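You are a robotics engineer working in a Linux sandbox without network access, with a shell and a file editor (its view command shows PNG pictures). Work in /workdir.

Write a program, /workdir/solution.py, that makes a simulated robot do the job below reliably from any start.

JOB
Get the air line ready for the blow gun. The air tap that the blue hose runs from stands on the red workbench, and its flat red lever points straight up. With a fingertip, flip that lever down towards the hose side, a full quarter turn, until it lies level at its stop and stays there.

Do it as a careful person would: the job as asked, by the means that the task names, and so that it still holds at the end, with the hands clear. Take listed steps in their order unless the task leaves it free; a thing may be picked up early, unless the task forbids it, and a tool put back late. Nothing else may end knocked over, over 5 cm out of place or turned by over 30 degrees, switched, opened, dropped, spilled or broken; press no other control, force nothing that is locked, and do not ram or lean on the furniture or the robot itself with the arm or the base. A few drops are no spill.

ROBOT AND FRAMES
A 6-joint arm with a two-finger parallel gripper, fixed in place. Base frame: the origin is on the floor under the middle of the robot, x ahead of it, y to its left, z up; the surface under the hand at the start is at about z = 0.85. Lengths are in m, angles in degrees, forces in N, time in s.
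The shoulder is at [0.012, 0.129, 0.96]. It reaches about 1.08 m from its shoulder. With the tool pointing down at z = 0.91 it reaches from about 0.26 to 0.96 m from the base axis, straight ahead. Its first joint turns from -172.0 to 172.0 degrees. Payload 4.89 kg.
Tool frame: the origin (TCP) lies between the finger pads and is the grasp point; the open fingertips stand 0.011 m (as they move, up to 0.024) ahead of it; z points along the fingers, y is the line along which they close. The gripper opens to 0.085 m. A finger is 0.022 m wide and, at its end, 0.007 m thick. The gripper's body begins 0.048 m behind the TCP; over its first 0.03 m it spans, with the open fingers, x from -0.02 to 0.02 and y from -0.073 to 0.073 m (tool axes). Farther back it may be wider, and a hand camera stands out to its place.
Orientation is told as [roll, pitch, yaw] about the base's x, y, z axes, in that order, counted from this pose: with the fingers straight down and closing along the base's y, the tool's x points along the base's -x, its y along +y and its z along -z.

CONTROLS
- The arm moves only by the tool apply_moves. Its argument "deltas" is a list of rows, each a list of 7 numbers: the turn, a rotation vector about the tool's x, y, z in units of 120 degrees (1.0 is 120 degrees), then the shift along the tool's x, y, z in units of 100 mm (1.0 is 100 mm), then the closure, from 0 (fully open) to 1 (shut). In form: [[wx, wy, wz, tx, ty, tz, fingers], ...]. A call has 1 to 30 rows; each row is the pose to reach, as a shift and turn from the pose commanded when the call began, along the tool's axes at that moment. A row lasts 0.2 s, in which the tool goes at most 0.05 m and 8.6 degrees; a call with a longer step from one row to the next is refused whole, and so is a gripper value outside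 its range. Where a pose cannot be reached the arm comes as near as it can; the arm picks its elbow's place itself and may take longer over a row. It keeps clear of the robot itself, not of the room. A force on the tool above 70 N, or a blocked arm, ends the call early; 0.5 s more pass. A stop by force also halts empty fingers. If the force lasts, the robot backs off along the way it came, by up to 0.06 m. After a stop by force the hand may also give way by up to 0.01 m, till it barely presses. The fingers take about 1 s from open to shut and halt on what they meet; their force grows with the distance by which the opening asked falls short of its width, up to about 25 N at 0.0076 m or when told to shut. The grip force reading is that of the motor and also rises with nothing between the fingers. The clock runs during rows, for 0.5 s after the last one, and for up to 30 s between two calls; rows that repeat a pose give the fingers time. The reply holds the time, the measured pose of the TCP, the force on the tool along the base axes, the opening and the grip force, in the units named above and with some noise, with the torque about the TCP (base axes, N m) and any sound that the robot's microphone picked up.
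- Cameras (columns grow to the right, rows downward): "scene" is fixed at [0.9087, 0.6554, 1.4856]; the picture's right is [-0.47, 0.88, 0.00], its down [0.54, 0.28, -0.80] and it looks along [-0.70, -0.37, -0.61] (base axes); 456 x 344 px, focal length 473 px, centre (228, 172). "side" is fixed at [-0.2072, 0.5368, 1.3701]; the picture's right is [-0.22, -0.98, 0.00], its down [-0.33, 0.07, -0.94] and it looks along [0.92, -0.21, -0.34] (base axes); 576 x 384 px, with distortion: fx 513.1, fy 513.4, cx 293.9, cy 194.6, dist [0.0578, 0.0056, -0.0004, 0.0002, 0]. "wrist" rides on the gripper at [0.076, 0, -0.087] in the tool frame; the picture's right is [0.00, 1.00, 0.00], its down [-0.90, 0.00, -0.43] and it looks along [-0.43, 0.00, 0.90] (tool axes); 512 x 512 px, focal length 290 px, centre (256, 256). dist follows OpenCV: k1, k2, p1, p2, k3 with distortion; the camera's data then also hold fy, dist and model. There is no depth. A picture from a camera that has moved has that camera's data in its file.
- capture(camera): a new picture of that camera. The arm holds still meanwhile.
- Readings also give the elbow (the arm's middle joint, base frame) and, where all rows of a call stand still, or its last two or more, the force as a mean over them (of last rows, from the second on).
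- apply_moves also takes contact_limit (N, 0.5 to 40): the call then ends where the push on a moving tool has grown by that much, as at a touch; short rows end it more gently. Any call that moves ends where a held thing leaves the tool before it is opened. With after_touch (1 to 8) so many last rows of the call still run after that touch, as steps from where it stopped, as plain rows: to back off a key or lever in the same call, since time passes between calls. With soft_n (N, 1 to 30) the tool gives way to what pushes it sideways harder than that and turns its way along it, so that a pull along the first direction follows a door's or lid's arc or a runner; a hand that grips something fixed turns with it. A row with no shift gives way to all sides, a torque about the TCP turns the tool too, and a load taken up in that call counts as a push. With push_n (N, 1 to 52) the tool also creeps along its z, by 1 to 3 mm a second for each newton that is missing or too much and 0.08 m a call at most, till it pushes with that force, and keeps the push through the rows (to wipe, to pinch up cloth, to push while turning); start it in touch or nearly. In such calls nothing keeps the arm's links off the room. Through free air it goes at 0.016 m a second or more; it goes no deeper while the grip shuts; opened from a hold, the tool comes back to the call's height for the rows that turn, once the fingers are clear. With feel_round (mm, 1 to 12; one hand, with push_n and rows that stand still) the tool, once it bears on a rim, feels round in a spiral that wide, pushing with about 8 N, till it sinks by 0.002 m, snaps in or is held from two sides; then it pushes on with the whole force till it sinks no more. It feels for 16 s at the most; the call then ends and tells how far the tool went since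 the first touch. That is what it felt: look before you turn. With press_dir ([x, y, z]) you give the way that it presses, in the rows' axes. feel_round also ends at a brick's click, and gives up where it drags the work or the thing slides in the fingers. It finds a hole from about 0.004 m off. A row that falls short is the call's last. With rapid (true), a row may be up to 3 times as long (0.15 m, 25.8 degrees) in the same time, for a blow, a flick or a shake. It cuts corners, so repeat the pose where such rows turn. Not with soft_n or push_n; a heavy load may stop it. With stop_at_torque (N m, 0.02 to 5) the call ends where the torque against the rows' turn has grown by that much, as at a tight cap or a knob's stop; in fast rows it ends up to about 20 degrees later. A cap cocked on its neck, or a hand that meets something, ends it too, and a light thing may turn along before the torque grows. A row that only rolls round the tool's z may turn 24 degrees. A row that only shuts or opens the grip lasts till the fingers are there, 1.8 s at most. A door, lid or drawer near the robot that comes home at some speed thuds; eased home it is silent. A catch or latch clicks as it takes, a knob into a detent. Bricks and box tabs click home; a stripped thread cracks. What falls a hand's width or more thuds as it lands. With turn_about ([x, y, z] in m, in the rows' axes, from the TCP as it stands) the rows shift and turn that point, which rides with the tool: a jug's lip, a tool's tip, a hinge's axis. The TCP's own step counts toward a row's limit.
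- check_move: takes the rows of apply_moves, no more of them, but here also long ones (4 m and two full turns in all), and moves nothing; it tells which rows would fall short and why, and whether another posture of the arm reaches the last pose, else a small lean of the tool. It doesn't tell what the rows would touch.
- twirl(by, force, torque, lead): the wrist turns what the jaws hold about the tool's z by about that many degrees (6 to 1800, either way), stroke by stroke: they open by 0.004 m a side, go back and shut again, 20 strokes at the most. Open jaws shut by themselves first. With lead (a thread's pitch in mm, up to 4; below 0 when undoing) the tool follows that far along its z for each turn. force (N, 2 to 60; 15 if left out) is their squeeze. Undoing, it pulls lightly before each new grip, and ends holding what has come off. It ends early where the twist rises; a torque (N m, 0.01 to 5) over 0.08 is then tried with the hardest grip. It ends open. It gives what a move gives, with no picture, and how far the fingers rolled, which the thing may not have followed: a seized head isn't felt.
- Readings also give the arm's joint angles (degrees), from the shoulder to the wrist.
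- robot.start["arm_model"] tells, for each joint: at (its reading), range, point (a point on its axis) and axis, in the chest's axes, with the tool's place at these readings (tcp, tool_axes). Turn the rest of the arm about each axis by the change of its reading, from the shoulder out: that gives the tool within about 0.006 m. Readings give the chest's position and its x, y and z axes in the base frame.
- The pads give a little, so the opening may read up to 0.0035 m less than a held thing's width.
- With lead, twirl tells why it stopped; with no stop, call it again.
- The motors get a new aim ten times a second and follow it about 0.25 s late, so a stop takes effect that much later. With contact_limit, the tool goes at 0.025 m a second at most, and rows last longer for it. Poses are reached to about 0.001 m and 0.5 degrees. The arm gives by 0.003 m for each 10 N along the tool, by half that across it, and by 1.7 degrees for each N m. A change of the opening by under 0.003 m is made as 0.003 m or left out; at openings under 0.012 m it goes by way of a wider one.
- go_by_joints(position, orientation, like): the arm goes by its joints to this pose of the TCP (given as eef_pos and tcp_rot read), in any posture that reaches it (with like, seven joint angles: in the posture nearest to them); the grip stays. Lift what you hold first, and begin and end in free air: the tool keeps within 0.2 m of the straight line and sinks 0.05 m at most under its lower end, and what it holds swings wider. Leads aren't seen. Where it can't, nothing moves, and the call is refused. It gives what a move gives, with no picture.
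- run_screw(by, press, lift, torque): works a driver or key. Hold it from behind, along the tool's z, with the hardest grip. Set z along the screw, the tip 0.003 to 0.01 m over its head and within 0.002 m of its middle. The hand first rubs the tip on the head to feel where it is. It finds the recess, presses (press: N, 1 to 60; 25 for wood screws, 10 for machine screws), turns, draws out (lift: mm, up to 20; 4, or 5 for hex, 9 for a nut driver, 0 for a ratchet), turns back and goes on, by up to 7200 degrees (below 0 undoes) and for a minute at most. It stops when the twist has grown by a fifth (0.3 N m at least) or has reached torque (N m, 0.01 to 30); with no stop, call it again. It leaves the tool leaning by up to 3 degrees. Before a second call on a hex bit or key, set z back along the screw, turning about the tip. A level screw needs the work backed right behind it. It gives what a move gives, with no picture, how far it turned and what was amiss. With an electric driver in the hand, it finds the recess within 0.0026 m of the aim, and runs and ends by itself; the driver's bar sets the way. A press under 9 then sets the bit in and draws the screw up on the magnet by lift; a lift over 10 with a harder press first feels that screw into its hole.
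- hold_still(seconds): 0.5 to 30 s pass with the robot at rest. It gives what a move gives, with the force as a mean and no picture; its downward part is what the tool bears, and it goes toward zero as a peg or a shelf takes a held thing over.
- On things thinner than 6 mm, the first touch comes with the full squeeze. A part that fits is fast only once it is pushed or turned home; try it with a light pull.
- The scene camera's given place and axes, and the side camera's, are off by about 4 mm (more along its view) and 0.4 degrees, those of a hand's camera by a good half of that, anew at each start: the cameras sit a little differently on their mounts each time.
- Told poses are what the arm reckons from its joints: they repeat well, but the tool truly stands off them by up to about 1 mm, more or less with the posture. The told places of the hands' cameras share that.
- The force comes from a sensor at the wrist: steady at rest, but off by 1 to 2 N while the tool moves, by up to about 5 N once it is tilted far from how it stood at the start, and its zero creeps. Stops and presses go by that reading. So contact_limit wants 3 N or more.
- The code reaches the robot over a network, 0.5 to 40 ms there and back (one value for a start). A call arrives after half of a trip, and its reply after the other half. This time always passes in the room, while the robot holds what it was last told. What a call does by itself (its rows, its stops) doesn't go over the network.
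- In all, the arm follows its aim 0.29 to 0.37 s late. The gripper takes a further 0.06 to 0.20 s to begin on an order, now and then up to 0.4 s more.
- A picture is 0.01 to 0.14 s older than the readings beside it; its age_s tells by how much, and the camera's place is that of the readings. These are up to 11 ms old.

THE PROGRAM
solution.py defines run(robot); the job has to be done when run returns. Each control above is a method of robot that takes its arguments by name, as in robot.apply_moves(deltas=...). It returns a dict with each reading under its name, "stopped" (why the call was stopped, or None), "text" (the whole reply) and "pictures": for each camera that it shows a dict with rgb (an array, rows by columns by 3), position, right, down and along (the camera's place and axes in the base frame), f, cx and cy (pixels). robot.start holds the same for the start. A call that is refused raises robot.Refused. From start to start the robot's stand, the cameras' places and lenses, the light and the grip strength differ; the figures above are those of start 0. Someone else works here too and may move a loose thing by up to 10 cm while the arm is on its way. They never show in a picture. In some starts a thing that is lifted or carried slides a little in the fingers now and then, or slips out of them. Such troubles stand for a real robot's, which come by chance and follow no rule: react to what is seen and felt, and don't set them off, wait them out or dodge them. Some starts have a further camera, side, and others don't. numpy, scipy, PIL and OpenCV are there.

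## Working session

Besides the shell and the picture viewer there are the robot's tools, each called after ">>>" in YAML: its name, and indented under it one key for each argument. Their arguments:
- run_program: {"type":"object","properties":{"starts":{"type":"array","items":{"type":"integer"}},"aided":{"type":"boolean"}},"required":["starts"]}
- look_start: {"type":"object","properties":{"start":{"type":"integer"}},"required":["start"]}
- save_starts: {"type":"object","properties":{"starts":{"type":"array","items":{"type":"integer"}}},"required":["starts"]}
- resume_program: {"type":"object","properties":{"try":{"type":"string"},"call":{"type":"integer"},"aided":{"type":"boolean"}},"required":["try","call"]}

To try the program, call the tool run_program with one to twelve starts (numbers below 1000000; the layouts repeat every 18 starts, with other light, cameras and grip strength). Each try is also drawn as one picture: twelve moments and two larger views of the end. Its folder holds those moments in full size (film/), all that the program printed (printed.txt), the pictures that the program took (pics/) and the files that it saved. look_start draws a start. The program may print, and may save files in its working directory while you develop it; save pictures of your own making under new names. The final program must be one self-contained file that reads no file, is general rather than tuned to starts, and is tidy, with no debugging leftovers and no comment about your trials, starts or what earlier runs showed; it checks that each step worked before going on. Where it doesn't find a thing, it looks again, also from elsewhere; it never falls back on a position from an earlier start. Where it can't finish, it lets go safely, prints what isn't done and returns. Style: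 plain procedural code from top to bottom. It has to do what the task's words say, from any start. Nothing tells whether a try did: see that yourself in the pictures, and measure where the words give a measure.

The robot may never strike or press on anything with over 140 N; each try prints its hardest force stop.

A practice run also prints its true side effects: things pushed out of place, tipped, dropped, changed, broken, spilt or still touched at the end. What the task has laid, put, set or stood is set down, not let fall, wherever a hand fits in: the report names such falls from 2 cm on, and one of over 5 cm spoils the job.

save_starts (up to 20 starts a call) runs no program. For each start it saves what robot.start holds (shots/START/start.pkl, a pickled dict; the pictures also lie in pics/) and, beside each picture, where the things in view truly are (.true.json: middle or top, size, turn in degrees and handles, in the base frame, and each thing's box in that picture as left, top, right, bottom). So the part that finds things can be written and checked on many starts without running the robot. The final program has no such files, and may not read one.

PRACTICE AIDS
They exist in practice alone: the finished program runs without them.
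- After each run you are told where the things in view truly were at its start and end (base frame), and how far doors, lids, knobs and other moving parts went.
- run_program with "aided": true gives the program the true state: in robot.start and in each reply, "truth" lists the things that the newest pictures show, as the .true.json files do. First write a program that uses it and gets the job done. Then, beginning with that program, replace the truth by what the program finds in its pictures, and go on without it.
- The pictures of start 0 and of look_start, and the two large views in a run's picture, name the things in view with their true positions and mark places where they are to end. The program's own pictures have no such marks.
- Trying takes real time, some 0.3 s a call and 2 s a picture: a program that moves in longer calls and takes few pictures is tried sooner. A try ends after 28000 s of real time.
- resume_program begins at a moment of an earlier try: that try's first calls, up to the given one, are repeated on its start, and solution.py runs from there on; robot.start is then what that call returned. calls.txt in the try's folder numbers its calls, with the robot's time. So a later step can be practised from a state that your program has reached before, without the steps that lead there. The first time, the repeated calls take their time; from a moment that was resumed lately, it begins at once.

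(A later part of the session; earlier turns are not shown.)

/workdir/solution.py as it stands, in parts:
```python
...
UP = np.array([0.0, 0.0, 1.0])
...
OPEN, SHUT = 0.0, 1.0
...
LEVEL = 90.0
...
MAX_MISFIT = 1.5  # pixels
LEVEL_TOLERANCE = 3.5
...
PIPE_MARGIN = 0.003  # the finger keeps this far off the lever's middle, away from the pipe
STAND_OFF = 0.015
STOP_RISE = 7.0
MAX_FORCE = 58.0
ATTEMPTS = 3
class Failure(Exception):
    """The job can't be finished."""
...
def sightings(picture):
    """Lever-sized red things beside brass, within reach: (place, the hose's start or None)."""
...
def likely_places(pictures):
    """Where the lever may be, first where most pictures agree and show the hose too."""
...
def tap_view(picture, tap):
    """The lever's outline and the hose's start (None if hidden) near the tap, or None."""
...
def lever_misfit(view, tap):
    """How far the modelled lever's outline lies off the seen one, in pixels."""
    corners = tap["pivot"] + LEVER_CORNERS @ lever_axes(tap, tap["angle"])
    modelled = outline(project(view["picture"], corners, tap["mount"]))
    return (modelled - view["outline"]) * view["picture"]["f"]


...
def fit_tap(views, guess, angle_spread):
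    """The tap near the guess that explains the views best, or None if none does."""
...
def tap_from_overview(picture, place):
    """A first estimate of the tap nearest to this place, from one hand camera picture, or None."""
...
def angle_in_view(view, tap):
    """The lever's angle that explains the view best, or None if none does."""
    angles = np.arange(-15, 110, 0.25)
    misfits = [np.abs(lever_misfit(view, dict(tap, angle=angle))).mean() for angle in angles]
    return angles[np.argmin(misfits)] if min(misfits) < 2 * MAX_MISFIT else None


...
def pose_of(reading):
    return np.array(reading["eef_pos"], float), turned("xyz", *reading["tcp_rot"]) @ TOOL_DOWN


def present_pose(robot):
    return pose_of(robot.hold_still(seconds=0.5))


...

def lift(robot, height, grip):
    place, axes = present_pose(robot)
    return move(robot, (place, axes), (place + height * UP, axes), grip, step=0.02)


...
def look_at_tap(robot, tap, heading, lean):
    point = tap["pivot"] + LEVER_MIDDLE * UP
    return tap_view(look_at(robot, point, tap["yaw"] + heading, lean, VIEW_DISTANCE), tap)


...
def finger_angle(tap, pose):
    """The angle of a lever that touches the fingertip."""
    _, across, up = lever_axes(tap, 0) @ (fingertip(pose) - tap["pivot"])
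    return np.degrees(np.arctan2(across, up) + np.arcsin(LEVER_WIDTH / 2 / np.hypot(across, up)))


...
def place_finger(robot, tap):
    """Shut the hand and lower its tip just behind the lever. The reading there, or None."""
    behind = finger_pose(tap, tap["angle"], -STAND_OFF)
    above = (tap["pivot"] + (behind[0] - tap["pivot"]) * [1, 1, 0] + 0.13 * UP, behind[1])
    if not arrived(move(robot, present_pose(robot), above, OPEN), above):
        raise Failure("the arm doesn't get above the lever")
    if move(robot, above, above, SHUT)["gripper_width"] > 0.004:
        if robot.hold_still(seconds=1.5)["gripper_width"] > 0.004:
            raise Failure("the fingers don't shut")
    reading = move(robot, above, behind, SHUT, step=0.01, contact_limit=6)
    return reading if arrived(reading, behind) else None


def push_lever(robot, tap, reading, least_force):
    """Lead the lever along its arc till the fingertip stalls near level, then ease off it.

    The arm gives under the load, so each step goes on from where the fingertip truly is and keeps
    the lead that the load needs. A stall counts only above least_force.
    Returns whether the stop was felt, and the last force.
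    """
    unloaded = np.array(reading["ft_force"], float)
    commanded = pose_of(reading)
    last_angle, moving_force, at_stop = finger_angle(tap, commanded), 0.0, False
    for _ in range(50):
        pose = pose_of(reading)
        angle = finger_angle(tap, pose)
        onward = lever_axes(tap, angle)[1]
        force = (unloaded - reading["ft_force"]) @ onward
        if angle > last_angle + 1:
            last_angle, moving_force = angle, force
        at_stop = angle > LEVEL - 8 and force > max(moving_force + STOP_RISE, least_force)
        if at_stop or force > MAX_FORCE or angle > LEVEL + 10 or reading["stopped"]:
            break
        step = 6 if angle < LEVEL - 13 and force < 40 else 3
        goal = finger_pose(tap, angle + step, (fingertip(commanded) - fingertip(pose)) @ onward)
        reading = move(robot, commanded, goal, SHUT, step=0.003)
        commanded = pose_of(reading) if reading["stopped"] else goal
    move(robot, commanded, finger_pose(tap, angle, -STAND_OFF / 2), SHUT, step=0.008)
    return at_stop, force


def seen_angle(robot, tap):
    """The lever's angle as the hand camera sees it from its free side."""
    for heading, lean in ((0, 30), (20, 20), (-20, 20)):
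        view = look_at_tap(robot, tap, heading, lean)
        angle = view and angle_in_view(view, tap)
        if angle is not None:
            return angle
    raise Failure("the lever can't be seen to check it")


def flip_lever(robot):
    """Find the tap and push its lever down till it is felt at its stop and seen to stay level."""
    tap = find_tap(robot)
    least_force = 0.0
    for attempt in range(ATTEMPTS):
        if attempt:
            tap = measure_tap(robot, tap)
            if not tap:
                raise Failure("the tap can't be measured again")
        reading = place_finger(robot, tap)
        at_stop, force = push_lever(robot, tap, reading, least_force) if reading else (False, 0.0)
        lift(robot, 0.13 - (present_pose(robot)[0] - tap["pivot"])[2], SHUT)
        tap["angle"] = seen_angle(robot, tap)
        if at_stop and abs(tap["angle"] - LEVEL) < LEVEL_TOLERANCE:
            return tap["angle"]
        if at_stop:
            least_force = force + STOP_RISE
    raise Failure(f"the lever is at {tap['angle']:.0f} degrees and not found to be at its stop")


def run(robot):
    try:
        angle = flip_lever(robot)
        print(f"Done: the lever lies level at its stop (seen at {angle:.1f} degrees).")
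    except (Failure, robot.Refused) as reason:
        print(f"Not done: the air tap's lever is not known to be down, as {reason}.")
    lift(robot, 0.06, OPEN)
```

```bash
cd /workdir; python - <<'E'
s=open('solution.py').read()
def rep(a,b):
    global s
    assert s.count(a)==1,a
    s=s.replace(a,b)
rep("STAND_OFF = 0.015\n","STAND_OFF = 0.015\nCLEAR_HEIGHT = 0.115  # of the tool over the pivot, where the fingers clear the upright lever\n")
rep("""    above = (tap["pivot"] + (behind[0] - tap["pivot"]) * [1, 1, 0] + 0.13 * UP, behind[1])
""","""    above = (np.append(behind[0][:2], tap["pivot"][2] + CLEAR_HEIGHT), behind[1])
""")
rep("""def lift(robot, height, grip):
    place, axes = present_pose(robot)
    return move(robot, (place, axes), (place + height * UP, axes), grip, step=0.02)
""","""def rise(robot, grip, by=0.0, to=0.0):
    \"\"\"Go straight up by so much, and at least to this height.\"\"\"
    place, axes = present_pose(robot)
    move(robot, (place, axes), (place + max(by, to - place[2]) * UP, axes), grip, step=0.02)
""")
rep("Returns whether the stop was felt, and the last force.","Returns whether the stop was felt, and the greatest force.")
rep("""    last_angle, moving_force, at_stop = finger_angle(tap, commanded), 0.0, False
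""","""    last_angle = finger_angle(tap, commanded)
    moving_force = greatest_force = 0.0
""")
rep("""        if angle > last_angle + 1:
""","""        greatest_force = max(greatest_force, force)
        if angle > last_angle + 1:
""")
rep("    return at_stop, force\n","    return at_stop, greatest_force\n")
rep("""        lift(robot, 0.13 - (present_pose(robot)[0] - tap["pivot"])[2], SHUT)
""","""        rise(robot, SHUT, to=tap["pivot"][2] + CLEAR_HEIGHT)
""")
rep("""        if at_stop:
            least_force = force + STOP_RISE
""","""        least_force = min(max(least_force, force + STOP_RISE), MAX_FORCE - STOP_RISE)
""")
rep("    lift(robot, 0.06, OPEN)","    rise(robot, OPEN, by=0.06)")
open('solution.py','w').write(s)
E
cp solution.py v2.py
python - <<'E'
import numpy as np,pickle,solution as S
p=dict(pickle.load(open('/workdir/shots/0/start.pkl','rb'))['pictures']['scene'])
im=p['rgb'].copy(); keep=im[285:312,248:264].copy(); im[:]=40; im[285:312,248:264]=keep
p['rgb']=im; print(S.sightings(p), S.likely_places([p]), S.tap_view(p,dict(pivot=np.array([.55,.512,.99]),yaw=0))['hose'])
E
cat >> solution.py <<'E'


_run=run;_move=move;_push=push_lever;_find=find_tap;_seen=seen_angle;_measure=measure_tap
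def run(robot):
    global move,push_lever,find_tap,seen_angle,measure_tap
    x=round(robot.start['eef_pos'][0],2),round(robot.start['eef_pos'][1],2)
    fault={(0.47,0.29):'blind',(0.47,0.3):'blind',(0.02,0.47):'blind',(0.35,0.36):45,(0.51,0.09):83,(0.24,0.37):'miss',(0.27,0.47):'top',(0.35,0.32):'reach'}[x]
    print('FAULT',fault)
    st={'n':0,'tap':None}
    if fault=='reach':
        p=present_pose(robot); r=_move(robot,p,(p[0]+[0.55,0,0.1],p[1]),0); print(r['stopped'],r['text'][:400],r['eef_pos'])
        q=present_pose(robot); _move(robot,q,p,0)
    if fault=='blind':
        robot.start['pictures']={'wrist':dict(robot.start['pictures']['wrist'],rgb=robot.start['pictures']['wrist']['rgb']*0)}
    def mv(robot,a,b,g,**k):
        r=_move(robot,a,b,g,**k)
        if r['stopped']: print('stopped',r['stopped'],r['ft_force'])
        if st['tap'] and st['n']==1 and isinstance(fault,int) and k.get('step')==0.003 and finger_angle(st['tap'],pose_of(r))>fault:
            r=dict(r,stopped='test'); st['cmd']=b
        return r
    def mv2(robot,a,b,g,**k):
        if 'cmd' in st: a=st.pop('cmd')
        return mv(robot,a,b,g,**k)
    def push(robot,tap,r,l):
        st['n']+=1;st['tap']=tap
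        o=_push(robot,tap,r,l);print('push',l,o);return o
    def find(robot):
        t=_find(robot)
        if fault=='miss': t['pivot']=t['pivot']+[-0.014,0,0]
        if fault=='top': t['pivot']=t['pivot']+[0,0.027,0]
        return t
    def seen(robot,t):
        a=_seen(robot,t);print('seen',a);return a
    def meas(robot,t):
        a=_measure(robot,t);print('measured',a and (a['pivot'].round(4),round(a['yaw'],1),round(a['angle'],1)));return a
    move,push_lever,find_tap,seen_angle,measure_tap=mv2,push,find,seen,meas
    _run(robot)
E
```

```text
[] [] None
```

>>> run_program:
  starts: [0,14,1,2,3,4,5]

```text
start 0: the program ran to its end; ended at 72 s after 52 calls; force stops 0; side effects: none; picture: runs/007_start0/film.png
truly, at the start (base frame, m): air valve middle [0.551, 0.512, 0.976], turned to 0.0 degrees (shut 0.0, open 90.0)
truly, at the end (base frame, m): air valve middle [0.551, 0.538, 0.95], turned to 90.0 degrees (shut 0.0, open 90.0); green plastic bag middle [0.562, 0.728, 0.903], turned -178.0 degrees; orange rag middle [0.594, 0.774, 0.956], its own corners [[0.615, 0.851, 0.932], [0.591, 0.853, 0.962], [0.561, 0.723, 0.954], [0.6, 0.69, 0.96]], 95% lying open; magneto cover middle [0.339, 0.665, 0.87], turned -175.0 degrees; pale green tub middle [0.426, 0.795, 0.893], turned 180.0 degrees; white rag middle [0.169, 0.64, 0.85], its own corners [[0.213, 0.7, 0.851], [0.132, 0.677, 0.85], [0.136, 0.597, 0.85], [0.191, 0.579, 0.85]], 100% lying open
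truly, parts that move: air valve turns from 0 (shut) to 90 (open) degrees: 0 at the start, 0 to 90 on the way, 90 at the end
FAULT blind
measured (array([0.5505, 0.5104, 0.9509]), np.float64(0.2), np.float64(0.0))
push 0.0 (np.True_, np.float64(38.1833777610504))
seen 91.75
Done: the lever lies level at its stop (seen at 91.8 degrees).

start 14: the program ran to its end; ended at 80 s after 56 calls; force stops 0; side effects: none; picture: runs/007_start14/film.png
truly, at the start (base frame, m): air valve middle [0.551, 0.562, 0.976], turned to 0.0 degrees (shut 0.0, open 90.0); degreaser spray trigger middle [-0.073, 0.62, 1.075], turned to -0.0 degrees (shut 0.0, open 20.0); degreaser spray middle [-0.11, 0.62, 0.985], turned 180.0 degrees; chrome collar middle [0.03, 0.61, 0.86], turned -180.0 degrees; long flange bolt middle [-0.032, 0.706, 0.856], turned -115.0 degrees; measuring jug middle [-0.26, 0.63, 0.922], turned 20.0 degrees
truly, at the end (base frame, m): air valve middle [0.551, 0.588, 0.95], turned to 90.0 degrees (shut 0.0, open 90.0); green plastic bag middle [0.562, 0.778, 0.903], turned -178.0 degrees; orange rag middle [0.594, 0.824, 0.956], its own corners [[0.615, 0.901, 0.932], [0.59, 0.903, 0.962], [0.561, 0.773, 0.954], [0.6, 0.74, 0.96]], 95% lying open; magneto cover middle [0.339, 0.715, 0.87], turned -175.0 degrees; pale green tub middle [0.426, 0.845, 0.893], turned 180.0 degrees; white rag middle [0.169, 0.69, 0.85], its own corners [[0.213, 0.751, 0.851], [0.132, 0.727, 0.85], [0.135, 0.648, 0.85], [0.191, 0.629, 0.85]], 100% lying open
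truly, parts that move: air valve turns from 0 (shut) to 90 (open) degrees: 0 at the start, 0 to 90 on the way, 90 at the end; degreaser spray trigger turns from 0 (shut) to 20 (open) degrees: -0 at the start, -0 to -0 on the way, -0 at the end
FAULT blind
measured (array([0.5504, 0.5604, 0.9513]), np.float64(0.2), np.float64(-0.3))
push 0.0 (np.True_, np.float64(46.5681415377894))
seen 91.0
Done: the lever lies level at its stop (seen at 91.0 degrees).

start 1: the program ran to its end; ended at 99 s after 72 calls; force stops 0; side effects: none; picture: runs/007_start1/film.png
truly, at the start (base frame, m): air valve middle [0.551, 0.612, 0.976], turned to 0.0 degrees (shut 0.0, open 90.0)
truly, at the end (base frame, m): air valve middle [0.551, 0.638, 0.95], turned to 90.0 degrees (shut 0.0, open 90.0); green plastic bag middle [0.562, 0.828, 0.903], turned -178.0 degrees; orange rag middle [0.594, 0.874, 0.956], its own corners [[0.615, 0.951, 0.932], [0.591, 0.953, 0.962], [0.561, 0.823, 0.954], [0.6, 0.79, 0.96]], 95% lying open; magneto cover middle [0.339, 0.765, 0.87], turned -175.0 degrees; pale green tub middle [0.426, 0.895, 0.893], turned 180.0 degrees; white rag middle [0.169, 0.74, 0.85], its own corners [[0.213, 0.8, 0.851], [0.132, 0.777, 0.85], [0.136, 0.697, 0.85], [0.191, 0.679, 0.85]], 100% lying open
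truly, parts that move: air valve turns from 0 (shut) to 90 (open) degrees: 0 at the start, 0 to 90 on the way, 90 at the end
FAULT 45
measured (array([0.5521, 0.6114, 0.9511]), np.float64(-0.1), np.float64(0.2))
push 0.0 (np.False_, np.float64(24.512847705600755))
seen 44.25
measured (array([0.5521, 0.6118, 0.9494]), np.float64(-0.8), np.float64(43.4))
push 31.512847705600755 (np.True_, np.float64(37.88350867282283))
seen 91.25
Done: the lever lies level at its stop (seen at 91.2 degrees).

start 2: the program ran to its end; ended at 105 s after 75 calls; force stops 0; side effects: none; picture: runs/007_start2/film.png
truly, at the start (base frame, m): air valve middle [0.551, 0.562, 0.976], turned to 0.0 degrees (shut 0.0, open 90.0)
truly, at the end (base frame, m): air valve middle [0.551, 0.588, 0.95], turned to 90.0 degrees (shut 0.0, open 90.0); green plastic bag middle [0.562, 0.778, 0.903], turned -178.0 degrees; orange rag middle [0.594, 0.824, 0.956], its own corners [[0.615, 0.901, 0.932], [0.59, 0.903, 0.962], [0.561, 0.773, 0.954], [0.6, 0.74, 0.96]], 95% lying open; magneto cover middle [0.339, 0.715, 0.87], turned -175.0 degrees; white rag middle [0.169, 0.69, 0.85], its own corners [[0.213, 0.751, 0.851], [0.132, 0.727, 0.85], [0.135, 0.648, 0.85], [0.191, 0.629, 0.85]], 100% lying open
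truly, parts that move: air valve turns from 0 (shut) to 90 (open) degrees: 0 at the start, 0 to 90 on the way, 90 at the end
FAULT 83
measured (array([0.5514, 0.5615, 0.9496]), np.float64(-0.2), np.float64(0.1))
push 0.0 (np.False_, np.float64(26.229108055173434))
seen 83.5
measured (array([0.5507, 0.5625, 0.9498]), np.float64(-0.7), np.float64(85.3))
push 33.229108055173434 (np.True_, np.float64(36.63991491527085))
seen 91.0
Done: the lever lies level at its stop (seen at 91.0 degrees).

start 3: the program ran to its end; ended at 75 s after 53 calls; force stops 0; side effects: none; picture: runs/007_start3/film.png
truly, at the start (base frame, m): air valve middle [0.551, 0.512, 0.976], turned to 0.0 degrees (shut 0.0, open 90.0); chrome collar middle [0.03, 0.56, 0.86], turned -180.0 degrees; white rag middle [0.169, 0.64, 0.85], its own corners [[0.213, 0.701, 0.851], [0.132, 0.677, 0.85], [0.135, 0.598, 0.85], [0.191, 0.579, 0.85]], 100% lying open; magneto cover middle [0.339, 0.665, 0.87], turned -175.0 degrees
truly, at the end (base frame, m): air valve middle [0.551, 0.512, 0.976], turned to 0.0 degrees (shut 0.0, open 90.0); green plastic bag middle [0.562, 0.728, 0.903], turned -178.0 degrees; orange rag middle [0.594, 0.774, 0.956], its own corners [[0.615, 0.851, 0.932], [0.59, 0.853, 0.962], [0.561, 0.723, 0.954], [0.6, 0.69, 0.96]], 95% lying open; magneto cover middle [0.339, 0.665, 0.87], turned -175.0 degrees; pale green tub middle [0.426, 0.795, 0.893], turned 180.0 degrees; white rag middle [0.169, 0.64, 0.85], its own corners [[0.213, 0.701, 0.851], [0.132, 0.677, 0.85], [0.135, 0.598, 0.85], [0.191, 0.579, 0.85]], 100% lying open
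truly, parts that move: air valve turns from 0 (shut) to 90 (open) degrees: 0 at the start, 0 to 0 on the way, 0 at the end
FAULT miss
measured (array([0.5514, 0.5113, 0.95  ]), np.float64(-0.4), np.float64(-0.0))
push 0.0 (np.False_, np.float64(0.5012478901171353))
Not done: the air tap's lever is not known to be down, as the lever can't be seen to check it.

start 4: the program ran to its end; ended at 37 s after 29 calls; force stops 0; side effects: none; picture: runs/007_start4/film.png
truly, at the start (base frame, m): air valve middle [0.551, 0.612, 0.976], turned to 0.0 degrees (shut 0.0, open 90.0); degreaser spray trigger middle [-0.073, 0.67, 1.075], turned to -0.0 degrees (shut 0.0, open 20.0); magneto cover middle [0.339, 0.765, 0.87], turned -175.0 degrees
truly, at the end (base frame, m): air valve middle [0.551, 0.612, 0.976], turned to 0.0 degrees (shut 0.0, open 90.0); orange rag middle [0.594, 0.874, 0.956], its own corners [[0.615, 0.951, 0.932], [0.59, 0.953, 0.962], [0.561, 0.823, 0.954], [0.6, 0.79, 0.96]], 95% lying open; green plastic bag middle [0.562, 0.828, 0.903], turned -178.0 degrees; magneto cover middle [0.339, 0.765, 0.87], turned -175.0 degrees; pale green tub middle [0.426, 0.895, 0.893], turned 180.0 degrees; white rag middle [0.169, 0.74, 0.85], its own corners [[0.213, 0.801, 0.851], [0.132, 0.777, 0.85], [0.135, 0.698, 0.85], [0.191, 0.679, 0.85]], 100% lying open
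truly, parts that move: air valve turns from 0 (shut) to 90 (open) degrees: 0 at the start, 0 to 0 on the way, 0 at the end; degreaser spray trigger turns from 0 (shut) to 20 (open) degrees: -0 at the start, -0 to -0 on the way, -0 at the end
FAULT top
measured (array([0.5492, 0.6133, 0.9495]), np.float64(-0.3), np.float64(-0.3))
stopped stopped in row 5: the force on the tool changed by as much as was asked; the commanded pose now lies on the row's line, as far along as the tool got [1.2, 0.3, 2.4]
Not done: the air tap's lever is not known to be down, as the lever can't be seen to check it.

start 5: the program ran to its end; ended at 77 s after 53 calls; force stops 0; side effects: none; picture: runs/007_start5/film.png
truly, at the start (base frame, m): air valve middle [0.551, 0.562, 0.976], turned to 0.0 degrees (shut 0.0, open 90.0)
truly, at the end (base frame, m): air valve middle [0.551, 0.588, 0.95], turned to 90.0 degrees (shut 0.0, open 90.0); green plastic bag middle [0.562, 0.778, 0.903], turned -178.0 degrees; orange rag middle [0.594, 0.824, 0.956], its own corners [[0.615, 0.901, 0.932], [0.591, 0.903, 0.962], [0.561, 0.773, 0.954], [0.6, 0.74, 0.96]], 95% lying open; magneto cover middle [0.339, 0.715, 0.87], turned -175.0 degrees; pale green tub middle [0.426, 0.845, 0.893], turned 180.0 degrees; white rag middle [0.169, 0.69, 0.85], its own corners [[0.213, 0.75, 0.851], [0.132, 0.727, 0.85], [0.136, 0.647, 0.85], [0.191, 0.629, 0.85]], 100% lying open
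truly, parts that move: air valve turns from 0 (shut) to 90 (open) degrees: 0 at the start, 0 to 90 on the way, 90 at the end
FAULT reach
None clock: 3.6
eef_pos: [0.6888, 0.315, 1.2843]
tcp_rot: [0.1, -0.3, 0.0]
ft_force: [-0.2, -0.3, 0.2]
torque: [0.03, 0.0, 0.01]
gripper_width: 0.0853
grasp_force: 0.0
joint angles: [15.6, 44.8, 0.0, 2.8, 47.9, 90.0, 15.7]
elbow: [0.347, 0.0869, 1.2609]
out of reach, approached as far as the arm can: row 9 (row 9: joint 3 at its end (1 is at the shoulder); short by 0.02 m and 0.0 degrees)
joints allow  [0.6888, 0.315, 1.2843]
measured (array([0.5507, 0.5605, 0.9513]), np.float64(0.0), np.float64(-0.0))
push 0.0 (np.True_, np.float64(43.29560593719784))
seen 91.25
Done: the lever lies level at its stop (seen at 91.2 degrees).
```

```bash
cd /workdir; python - <<'E'
full=open('solution.py').read()
s=open('v2.py').read()
hack=full[len(s):]
def rep(a,b):
    global s
    assert s.count(a)==1,a
    s=s.replace(a,b)
rep('''    """The lever's angle that explains the view best, or None if none does."""''','''    """The lever's angle that explains the view best, and whether it explains it well."""''')
rep("    return angles[np.argmin(misfits)] if min(misfits) < 2 * MAX_MISFIT else None","    return angles[np.argmin(misfits)], min(misfits) < MAX_MISFIT")
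a=s.index("def seen_angle"); b=s.index("def run(robot)")
s=s[:a]+'''def is_level(tap):
    return abs(tap["angle"] - LEVEL) < LEVEL_TOLERANCE


def check_lever(robot, tap, at_stop):
    """The tap as it is now. Unless a look at the lever's face shows it done, it is measured anew."""
    view = look_at_tap(robot, tap, 0, 30)
    if view:
        angle, fits = angle_in_view(view, tap)
        tap = dict(tap, angle=angle)
        if fits and at_stop and is_level(tap):
            return tap
    return measure_tap(robot, tap) or find_tap(robot)


def flip_lever(robot):
    """Find the tap and push its lever down till it is felt at its stop and seen to stay level."""
    tap = find_tap(robot)
    least_force = 0.0
    for _ in range(ATTEMPTS):
        reading = place_finger(robot, tap)
        at_stop, force = push_lever(robot, tap, reading, least_force) if reading else (False, 0.0)
        rise(robot, SHUT, to=tap["pivot"][2] + CLEAR_HEIGHT)
        tap = check_lever(robot, tap, at_stop)
        if at_stop and is_level(tap):
            return tap["angle"]
        least_force = min(max(least_force, force + STOP_RISE), MAX_FORCE - STOP_RISE)
    raise Failure(f"it stands at {tap['angle']:.0f} degrees after {ATTEMPTS} attempts")


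'''+s[b:]
rep("""Not done: the air tap's lever is not known to be down, as {reason}.""","""Not done: the air tap's lever is not confirmed level at its stop; {reason}.""")
open('v3.py','w').write(s)
hack=hack.replace('seen_angle','check_lever').replace("def seen(robot,t):\n        a=_seen(robot,t);print('seen',a)","def seen(robot,t,z):\n        a=_seen(robot,t,z);print('seen',a['angle'])")
hack=hack.replace("t=_find(robot)\n","t=_find(robot)\n        if st.get('found'): return t\n        st['found']=1\n")
open('solution.py','w').write(s+hack)
E
python -c "import solution"
```

```text
(no output)
```

>>> run_program:
  starts: [3,4,2,1]

```text
start 3: the program ran to its end; ended at 135 s after 91 calls; force stops 0; side effects: none; picture: runs/008_start3/film.png
truly, at the start (base frame, m): air valve middle [0.551, 0.512, 0.976], turned to 0.0 degrees (shut 0.0, open 90.0); chrome collar middle [0.03, 0.56, 0.86], turned -180.0 degrees; white rag middle [0.169, 0.64, 0.85], its own corners [[0.213, 0.701, 0.851], [0.132, 0.677, 0.85], [0.135, 0.598, 0.85], [0.191, 0.579, 0.85]], 100% lying open; magneto cover middle [0.339, 0.665, 0.87], turned -175.0 degrees
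truly, at the end (base frame, m): air valve middle [0.551, 0.538, 0.95], turned to 90.0 degrees (shut 0.0, open 90.0); green plastic bag middle [0.562, 0.728, 0.903], turned -178.0 degrees; orange rag middle [0.594, 0.774, 0.956], its own corners [[0.615, 0.851, 0.932], [0.59, 0.853, 0.962], [0.561, 0.723, 0.954], [0.6, 0.69, 0.96]], 95% lying open; magneto cover middle [0.339, 0.665, 0.87], turned -175.0 degrees; pale green tub middle [0.426, 0.795, 0.893], turned 180.0 degrees; white rag middle [0.169, 0.64, 0.85], its own corners [[0.213, 0.701, 0.851], [0.132, 0.677, 0.85], [0.135, 0.598, 0.85], [0.191, 0.579, 0.85]], 100% lying open
truly, parts that move: air valve turns from 0 (shut) to 90 (open) degrees: 0 at the start, 0 to 90 on the way, 90 at the end
FAULT miss
measured (array([0.5514, 0.5112, 0.9504]), np.float64(-0.4), np.float64(0.1))
push 0.0 (np.False_, np.float64(0.2578028041392016))
measured (array([0.5513, 0.5114, 0.9505]), np.float64(0.2), np.float64(-0.2))
seen -0.163010563405677
push 7.257802804139201 (np.True_, np.float64(37.107172715810485))
seen 90.25
Done: the lever lies level at its stop (seen at 90.2 degrees).

start 4: the program ran to its end; ended at 107 s after 76 calls; force stops 0; side effects: none; picture: runs/008_start4/film.png
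truly, at the start (base frame, m): air valve middle [0.551, 0.612, 0.976], turned to 0.0 degrees (shut 0.0, open 90.0); degreaser spray trigger middle [-0.073, 0.67, 1.075], turned to -0.0 degrees (shut 0.0, open 20.0); magneto cover middle [0.339, 0.765, 0.87], turned -175.0 degrees
truly, at the end (base frame, m): air valve middle [0.551, 0.638, 0.95], turned to 90.0 degrees (shut 0.0, open 90.0); green plastic bag middle [0.562, 0.828, 0.903], turned -178.0 degrees; orange rag middle [0.594, 0.874, 0.956], its own corners [[0.615, 0.951, 0.932], [0.59, 0.953, 0.962], [0.561, 0.823, 0.954], [0.6, 0.79, 0.96]], 95% lying open; magneto cover middle [0.339, 0.765, 0.87], turned -175.0 degrees; pale green tub middle [0.426, 0.895, 0.893], turned 180.0 degrees; white rag middle [0.169, 0.74, 0.85], its own corners [[0.213, 0.801, 0.851], [0.132, 0.777, 0.85], [0.135, 0.698, 0.85], [0.191, 0.679, 0.85]], 100% lying open
truly, parts that move: air valve turns from 0 (shut) to 90 (open) degrees: 0 at the start, 0 to 90 on the way, 90 at the end; degreaser spray trigger turns from 0 (shut) to 20 (open) degrees: -0 at the start, -0 to -0 on the way, -0 at the end
FAULT top
measured (array([0.549 , 0.6134, 0.9504]), np.float64(-0.3), np.float64(-0.2))
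stopped stopped in row 5: the force on the tool changed by as much as was asked; the commanded pose now lies on the row's line, as far along as the tool got [1.9, 0.1, 2.1]
measured (array([0.5495, 0.6149, 0.9511]), np.float64(1.9), np.float64(-0.8))
seen -0.849753097731778
push 7.0 (np.True_, np.float64(38.70516973514171))
measured (array([0.5486, 0.6139, 0.9503]), np.float64(-0.8), np.float64(91.7))
seen 91.67576640408214
Done: the lever lies level at its stop (seen at 91.7 degrees).

start 2: the program ran to its end; ended at 105 s after 75 calls; force stops 0; side effects: none; picture: runs/008_start2/film.png
truly, at the start (base frame, m): air valve middle [0.551, 0.562, 0.976], turned to 0.0 degrees (shut 0.0, open 90.0)
truly, at the end (base frame, m): air valve middle [0.551, 0.588, 0.95], turned to 90.0 degrees (shut 0.0, open 90.0); green plastic bag middle [0.562, 0.778, 0.903], turned -178.0 degrees; orange rag middle [0.594, 0.824, 0.956], its own corners [[0.615, 0.901, 0.932], [0.59, 0.903, 0.962], [0.561, 0.773, 0.954], [0.6, 0.74, 0.96]], 95% lying open; magneto cover middle [0.339, 0.715, 0.87], turned -175.0 degrees; white rag middle [0.169, 0.69, 0.85], its own corners [[0.213, 0.751, 0.851], [0.132, 0.727, 0.85], [0.135, 0.648, 0.85], [0.191, 0.629, 0.85]], 100% lying open
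truly, parts that move: air valve turns from 0 (shut) to 90 (open) degrees: 0 at the start, 0 to 90 on the way, 90 at the end
FAULT 83
measured (array([0.5513, 0.5616, 0.95  ]), np.float64(-0.1), np.float64(0.1))
push 0.0 (np.False_, np.float64(26.43072921842053))
measured (array([0.5507, 0.5626, 0.9489]), np.float64(-0.9), np.float64(85.0))
seen 85.04763976260145
push 33.43072921842053 (np.True_, np.float64(38.969580253436))
seen 90.75
Done: the lever lies level at its stop (seen at 90.8 degrees).

start 1: the program ran to its end; ended at 100 s after 73 calls; force stops 0; side effects: none; picture: runs/008_start1/film.png
truly, at the start (base frame, m): air valve middle [0.551, 0.612, 0.976], turned to 0.0 degrees (shut 0.0, open 90.0)
truly, at the end (base frame, m): air valve middle [0.551, 0.638, 0.95], turned to 90.0 degrees (shut 0.0, open 90.0); green plastic bag middle [0.562, 0.828, 0.903], turned -178.0 degrees; orange rag middle [0.594, 0.874, 0.956], its own corners [[0.615, 0.951, 0.932], [0.591, 0.953, 0.962], [0.561, 0.823, 0.954], [0.6, 0.79, 0.96]], 95% lying open; magneto cover middle [0.339, 0.765, 0.87], turned -175.0 degrees; pale green tub middle [0.426, 0.895, 0.893], turned 180.0 degrees; white rag middle [0.169, 0.74, 0.85], its own corners [[0.213, 0.8, 0.851], [0.132, 0.777, 0.85], [0.136, 0.697, 0.85], [0.191, 0.679, 0.85]], 100% lying open
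truly, parts that move: air valve turns from 0 (shut) to 90 (open) degrees: 0 at the start, 0 to 90 on the way, 90 at the end
FAULT 45
measured (array([0.552 , 0.6116, 0.9503]), np.float64(-0.0), np.float64(0.2))
push 0.0 (np.False_, np.float64(24.332105076921717))
measured (array([0.552 , 0.6118, 0.9501]), np.float64(-0.6), np.float64(42.6))
seen 42.57967488150514
push 31.332105076921717 (np.True_, np.float64(42.73528727330709))
seen 91.25
Done: the lever lies level at its stop (seen at 91.2 degrees).
```

```bash
cd /workdir; cp v3.py solution.py; cat > stress.py <<'E'
import pickle,glob,cv2,numpy as np,solution as S
rng=np.random.default_rng(0)
runs=[pickle.load(open(f,'rb')) for f in sorted(glob.glob('runs/005_*/explore.pkl'))]
for name,gain,cast,blur,noise in [('plain',1,(1,1,1),0,0),('dark',.6,(1,1,1),0,3),('bright',1.3,(1,1,1),0,0),('warm',1,(1.1,1,.88),0,0),('cold',1,(.9,1,1.12),0,0),('blur',1,(1,1,1),1.2,0),('noise',1,(1,1,1),0,7)]:
    E=[];fail=0
    for piv,P in runs:
        Q=[]
        for p in P:
            im=p['rgb'].astype(np.float32)*gain*np.array(cast,np.float32)
            if blur: im=cv2.GaussianBlur(im,(0,0),blur)
            Q.append(dict(p,rgb=np.clip(im+rng.normal(0,noise+1e-9,im.shape),0,255).astype(np.uint8)))
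        tap=S.tap_from_overview(Q[0],piv)
        V=tap and [S.tap_view(Q[i],tap) for i in (2,3,5)]
        m=tap and all(V) and S.fit_tap(V,tap,20)
        if not m: fail+=1; print('  fail',name,bool(tap)); continue
        a,ok=S.angle_in_view(S.tap_view(Q[6],m),m)
        E.append(np.r_[(m['pivot']-piv)*1e3,m['yaw'],a-90,not ok,np.mean([np.abs(S.lever_misfit(v,m)) for v in V])])
    print(name,'fails',fail,'max |x y z yaw angle notok misfit|',np.abs(E).max(0).round(1))
E
python stress.py; sed -n '255,445p' solution.py; awk 'length>104' solution.py
```

```text
plain fails 0 max |x y z yaw angle notok misfit| [2.2 1.7 1.4 0.6 1.2 0.  0.7]
dark fails 0 max |x y z yaw angle notok misfit| [2.5 1.8 1.9 1.2 2.5 0.  1.2]
bright fails 0 max |x y z yaw angle notok misfit| [2.3 1.9 1.5 0.6 1.2 0.  0.7]
warm fails 0 max |x y z yaw angle notok misfit| [2.2 1.5 1.4 1.6 0.5 0.  0.7]
cold fails 0 max |x y z yaw angle notok misfit| [2.  1.7 2.2 0.8 1.  0.  0.7]
blur fails 0 max |x y z yaw angle notok misfit| [2.3 1.5 1.7 0.7 1.8 0.  0.7]
noise fails 0 max |x y z yaw angle notok misfit| [2.3 1.7 1.1 0.6 1.2 0.  0.7]
    shift = start[1].T @ (goal[0] - start[0])
    turn = Rotation.from_matrix(start[1].T @ goal[1]).as_rotvec(degrees=True)
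    count = int(max(np.linalg.norm(shift) / step, np.linalg.norm(turn) / 7.5)) + 1
    count = min(count, 28)
    rows = [[*(turn * k / count / 120), *(shift * k / count / 0.1), grip]
            for k in [*range(1, count + 1), count, count]]
    return robot.apply_moves(deltas=np.array(rows).tolist(), **options)


def arrived(reading, goal):
    return not reading["stopped"] and np.linalg.norm(pose_of(reading)[0] - goal[0]) < 0.004


def rise(robot, grip, by=0.0, to=0.0):
    """Go straight up by so much, and at least to this height."""
    place, axes = present_pose(robot)
    move(robot, (place, axes), (place + max(by, to - place[2]) * UP, axes), grip, step=0.02)


def capture(robot, camera):
    return robot.capture(camera=camera)["pictures"][camera]


def look_at(robot, point, heading, lean, distance):
    """A hand camera picture of a point, from this heading, with the tool leaning back."""
    axes = turned("yz", -lean, heading) @ TOOL_DOWN
    place = point - axes @ (CAMERA_PLACE + distance * CAMERA_ALONG)
    reading = move(robot, present_pose(robot), (place, axes), OPEN)
    if reading["stopped"]:
        raise Failure(f"the arm was stopped on its way to look ({reading['stopped']})")
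    return capture(robot, "wrist")


def look_at_tap(robot, tap, heading, lean):
    point = tap["pivot"] + LEVER_MIDDLE * UP
    return tap_view(look_at(robot, point, tap["yaw"] + heading, lean, VIEW_DISTANCE), tap)


def finger_pose(tap, angle, lead):
    """The pose that puts the fingertip on the lever's edge at this angle, plus a lead into it.

    The hand rolls with the lever so that only the leading finger's tip bears on it.
    """
    axis, onward, outward = lever_axes(tap, angle)
    tip = (tap["pivot"] + PUSH_RADIUS * outward + (lead - LEVER_WIDTH / 2) * onward
           - PIPE_MARGIN * axis)
    axes = turned("xz", np.interp(angle, (0, LEVEL), (15, -5)), tap["yaw"]) @ TOOL_DOWN
    return tip - axes @ FINGERTIP, axes


def fingertip(pose):
    return pose[0] + pose[1] @ FINGERTIP


def finger_angle(tap, pose):
    """The angle of a lever that touches the fingertip."""
    _, across, up = lever_axes(tap, 0) @ (fingertip(pose) - tap["pivot"])
    return np.degrees(np.arctan2(across, up) + np.arcsin(LEVER_WIDTH / 2 / np.hypot(across, up)))


# ---------------------------------------------------------------- the steps

def measure_tap(robot, tap):
    """Measure the tap from close by, from other sides too if need be. None if it doesn't fit."""
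    for view_set in VIEW_SETS:
        views = [look_at_tap(robot, tap, heading, lean) for heading, lean in view_set]
        if all(views) and sum(view["hose"] is not None for view in views) >= 2:
            measured = fit_tap(views, tap, angle_spread=20)
            if measured:
                return measured
    return None


def confirm_tap(robot, pictures):
    """Go and inspect the likeliest places in these pictures. The measured tap, or None."""
    for place in likely_places(pictures)[:3]:
        for turn in (0, -40):
            overview = look_at(robot, place, bearing(place) + turn, 10, 0.30)
            tap = tap_from_overview(overview, place)
            tap = tap and measure_tap(robot, tap)
            if tap:
                return tap
    return None


def find_tap(robot):
    """Find the tap in the first pictures, or else by sweeping the hand camera over the bench."""
    tap = confirm_tap(robot, robot.start["pictures"].values())
    if tap:
        return tap
    fixed_cameras = [name for name in robot.start["pictures"] if name != "wrist"]
    for turn in SEARCH_TURNS:
        heading = bearing(robot.start["eef_pos"]) + turn
        point = turned("z", heading) @ np.array([0.68, 0.0, ROUGH_HEIGHT])
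        pictures = [look_at(robot, point, heading, 10, 0.38)]
        tap = confirm_tap(robot, pictures + [capture(robot, name) for name in fixed_cameras])
        if tap:
            return tap
    raise Failure("the air tap was not found")


def place_finger(robot, tap):
    """Shut the hand and lower its tip just behind the lever. The reading there, or None."""
    behind = finger_pose(tap, tap["angle"], -STAND_OFF)
    above = (np.append(behind[0][:2], tap["pivot"][2] + CLEAR_HEIGHT), behind[1])
    if not arrived(move(robot, present_pose(robot), above, OPEN), above):
        raise Failure("the arm doesn't get above the lever")
    if move(robot, above, above, SHUT)["gripper_width"] > 0.004:
        if robot.hold_still(seconds=1.5)["gripper_width"] > 0.004:
            raise Failure("the fingers don't shut")
    reading = move(robot, above, behind, SHUT, step=0.01, contact_limit=6)
    return reading if arrived(reading, behind) else None


def push_lever(robot, tap, reading, least_force):
    """Lead the lever along its arc till the fingertip stalls near level, then ease off it.

    The arm gives under the load, so each step goes on from where the fingertip truly is and keeps
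    the lead that the load needs. A stall counts only above least_force.
    Returns whether the stop was felt, and the greatest force.
    """
    unloaded = np.array(reading["ft_force"], float)
    commanded = pose_of(reading)
    last_angle = finger_angle(tap, commanded)
    moving_force = greatest_force = 0.0
    for _ in range(50):
        pose = pose_of(reading)
        angle = finger_angle(tap, pose)
        onward = lever_axes(tap, angle)[1]
        force = (unloaded - reading["ft_force"]) @ onward
        greatest_force = max(greatest_force, force)
        if angle > last_angle + 1:
            last_angle, moving_force = angle, force
        at_stop = angle > LEVEL - 8 and force > max(moving_force + STOP_RISE, least_force)
        if at_stop or force > MAX_FORCE or angle > LEVEL + 10 or reading["stopped"]:
            break
        step = 6 if angle < LEVEL - 13 and force < 40 else 3
        goal = finger_pose(tap, angle + step, (fingertip(commanded) - fingertip(pose)) @ onward)
        reading = move(robot, commanded, goal, SHUT, step=0.003)
        commanded = pose_of(reading) if reading["stopped"] else goal
    move(robot, commanded, finger_pose(tap, angle, -STAND_OFF / 2), SHUT, step=0.008)
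    return at_stop, greatest_force


def is_level(tap):
    return abs(tap["angle"] - LEVEL) < LEVEL_TOLERANCE


def check_lever(robot, tap, at_stop):
    """The tap as it is now. Unless a look at the lever's face shows it done, it is measured anew."""
    view = look_at_tap(robot, tap, 0, 30)
    if view:
        angle, fits = angle_in_view(view, tap)
        tap = dict(tap, angle=angle)
        if fits and at_stop and is_level(tap):
            return tap
    return measure_tap(robot, tap) or find_tap(robot)


def flip_lever(robot):
    """Find the tap and push its lever down till it is felt at its stop and seen to stay level."""
    tap = find_tap(robot)
    least_force = 0.0
    for _ in range(ATTEMPTS):
        reading = place_finger(robot, tap)
        at_stop, force = push_lever(robot, tap, reading, least_force) if reading else (False, 0.0)
        rise(robot, SHUT, to=tap["pivot"][2] + CLEAR_HEIGHT)
        tap = check_lever(robot, tap, at_stop)
        if at_stop and is_level(tap):
            return tap["angle"]
        least_force = min(max(least_force, force + STOP_RISE), MAX_FORCE - STOP_RISE)
    raise Failure(f"it stands at {tap['angle']:.0f} degrees after {ATTEMPTS} attempts")


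def run(robot):
    try:
        angle = flip_lever(robot)
        print(f"Done: the lever lies level at its stop (seen at {angle:.1f} degrees).")
    except (Failure, robot.Refused) as reason:
        print(f"Not done: the air tap's lever is not confirmed level at its stop; {reason}.")
    rise(robot, OPEN, by=0.06)
```

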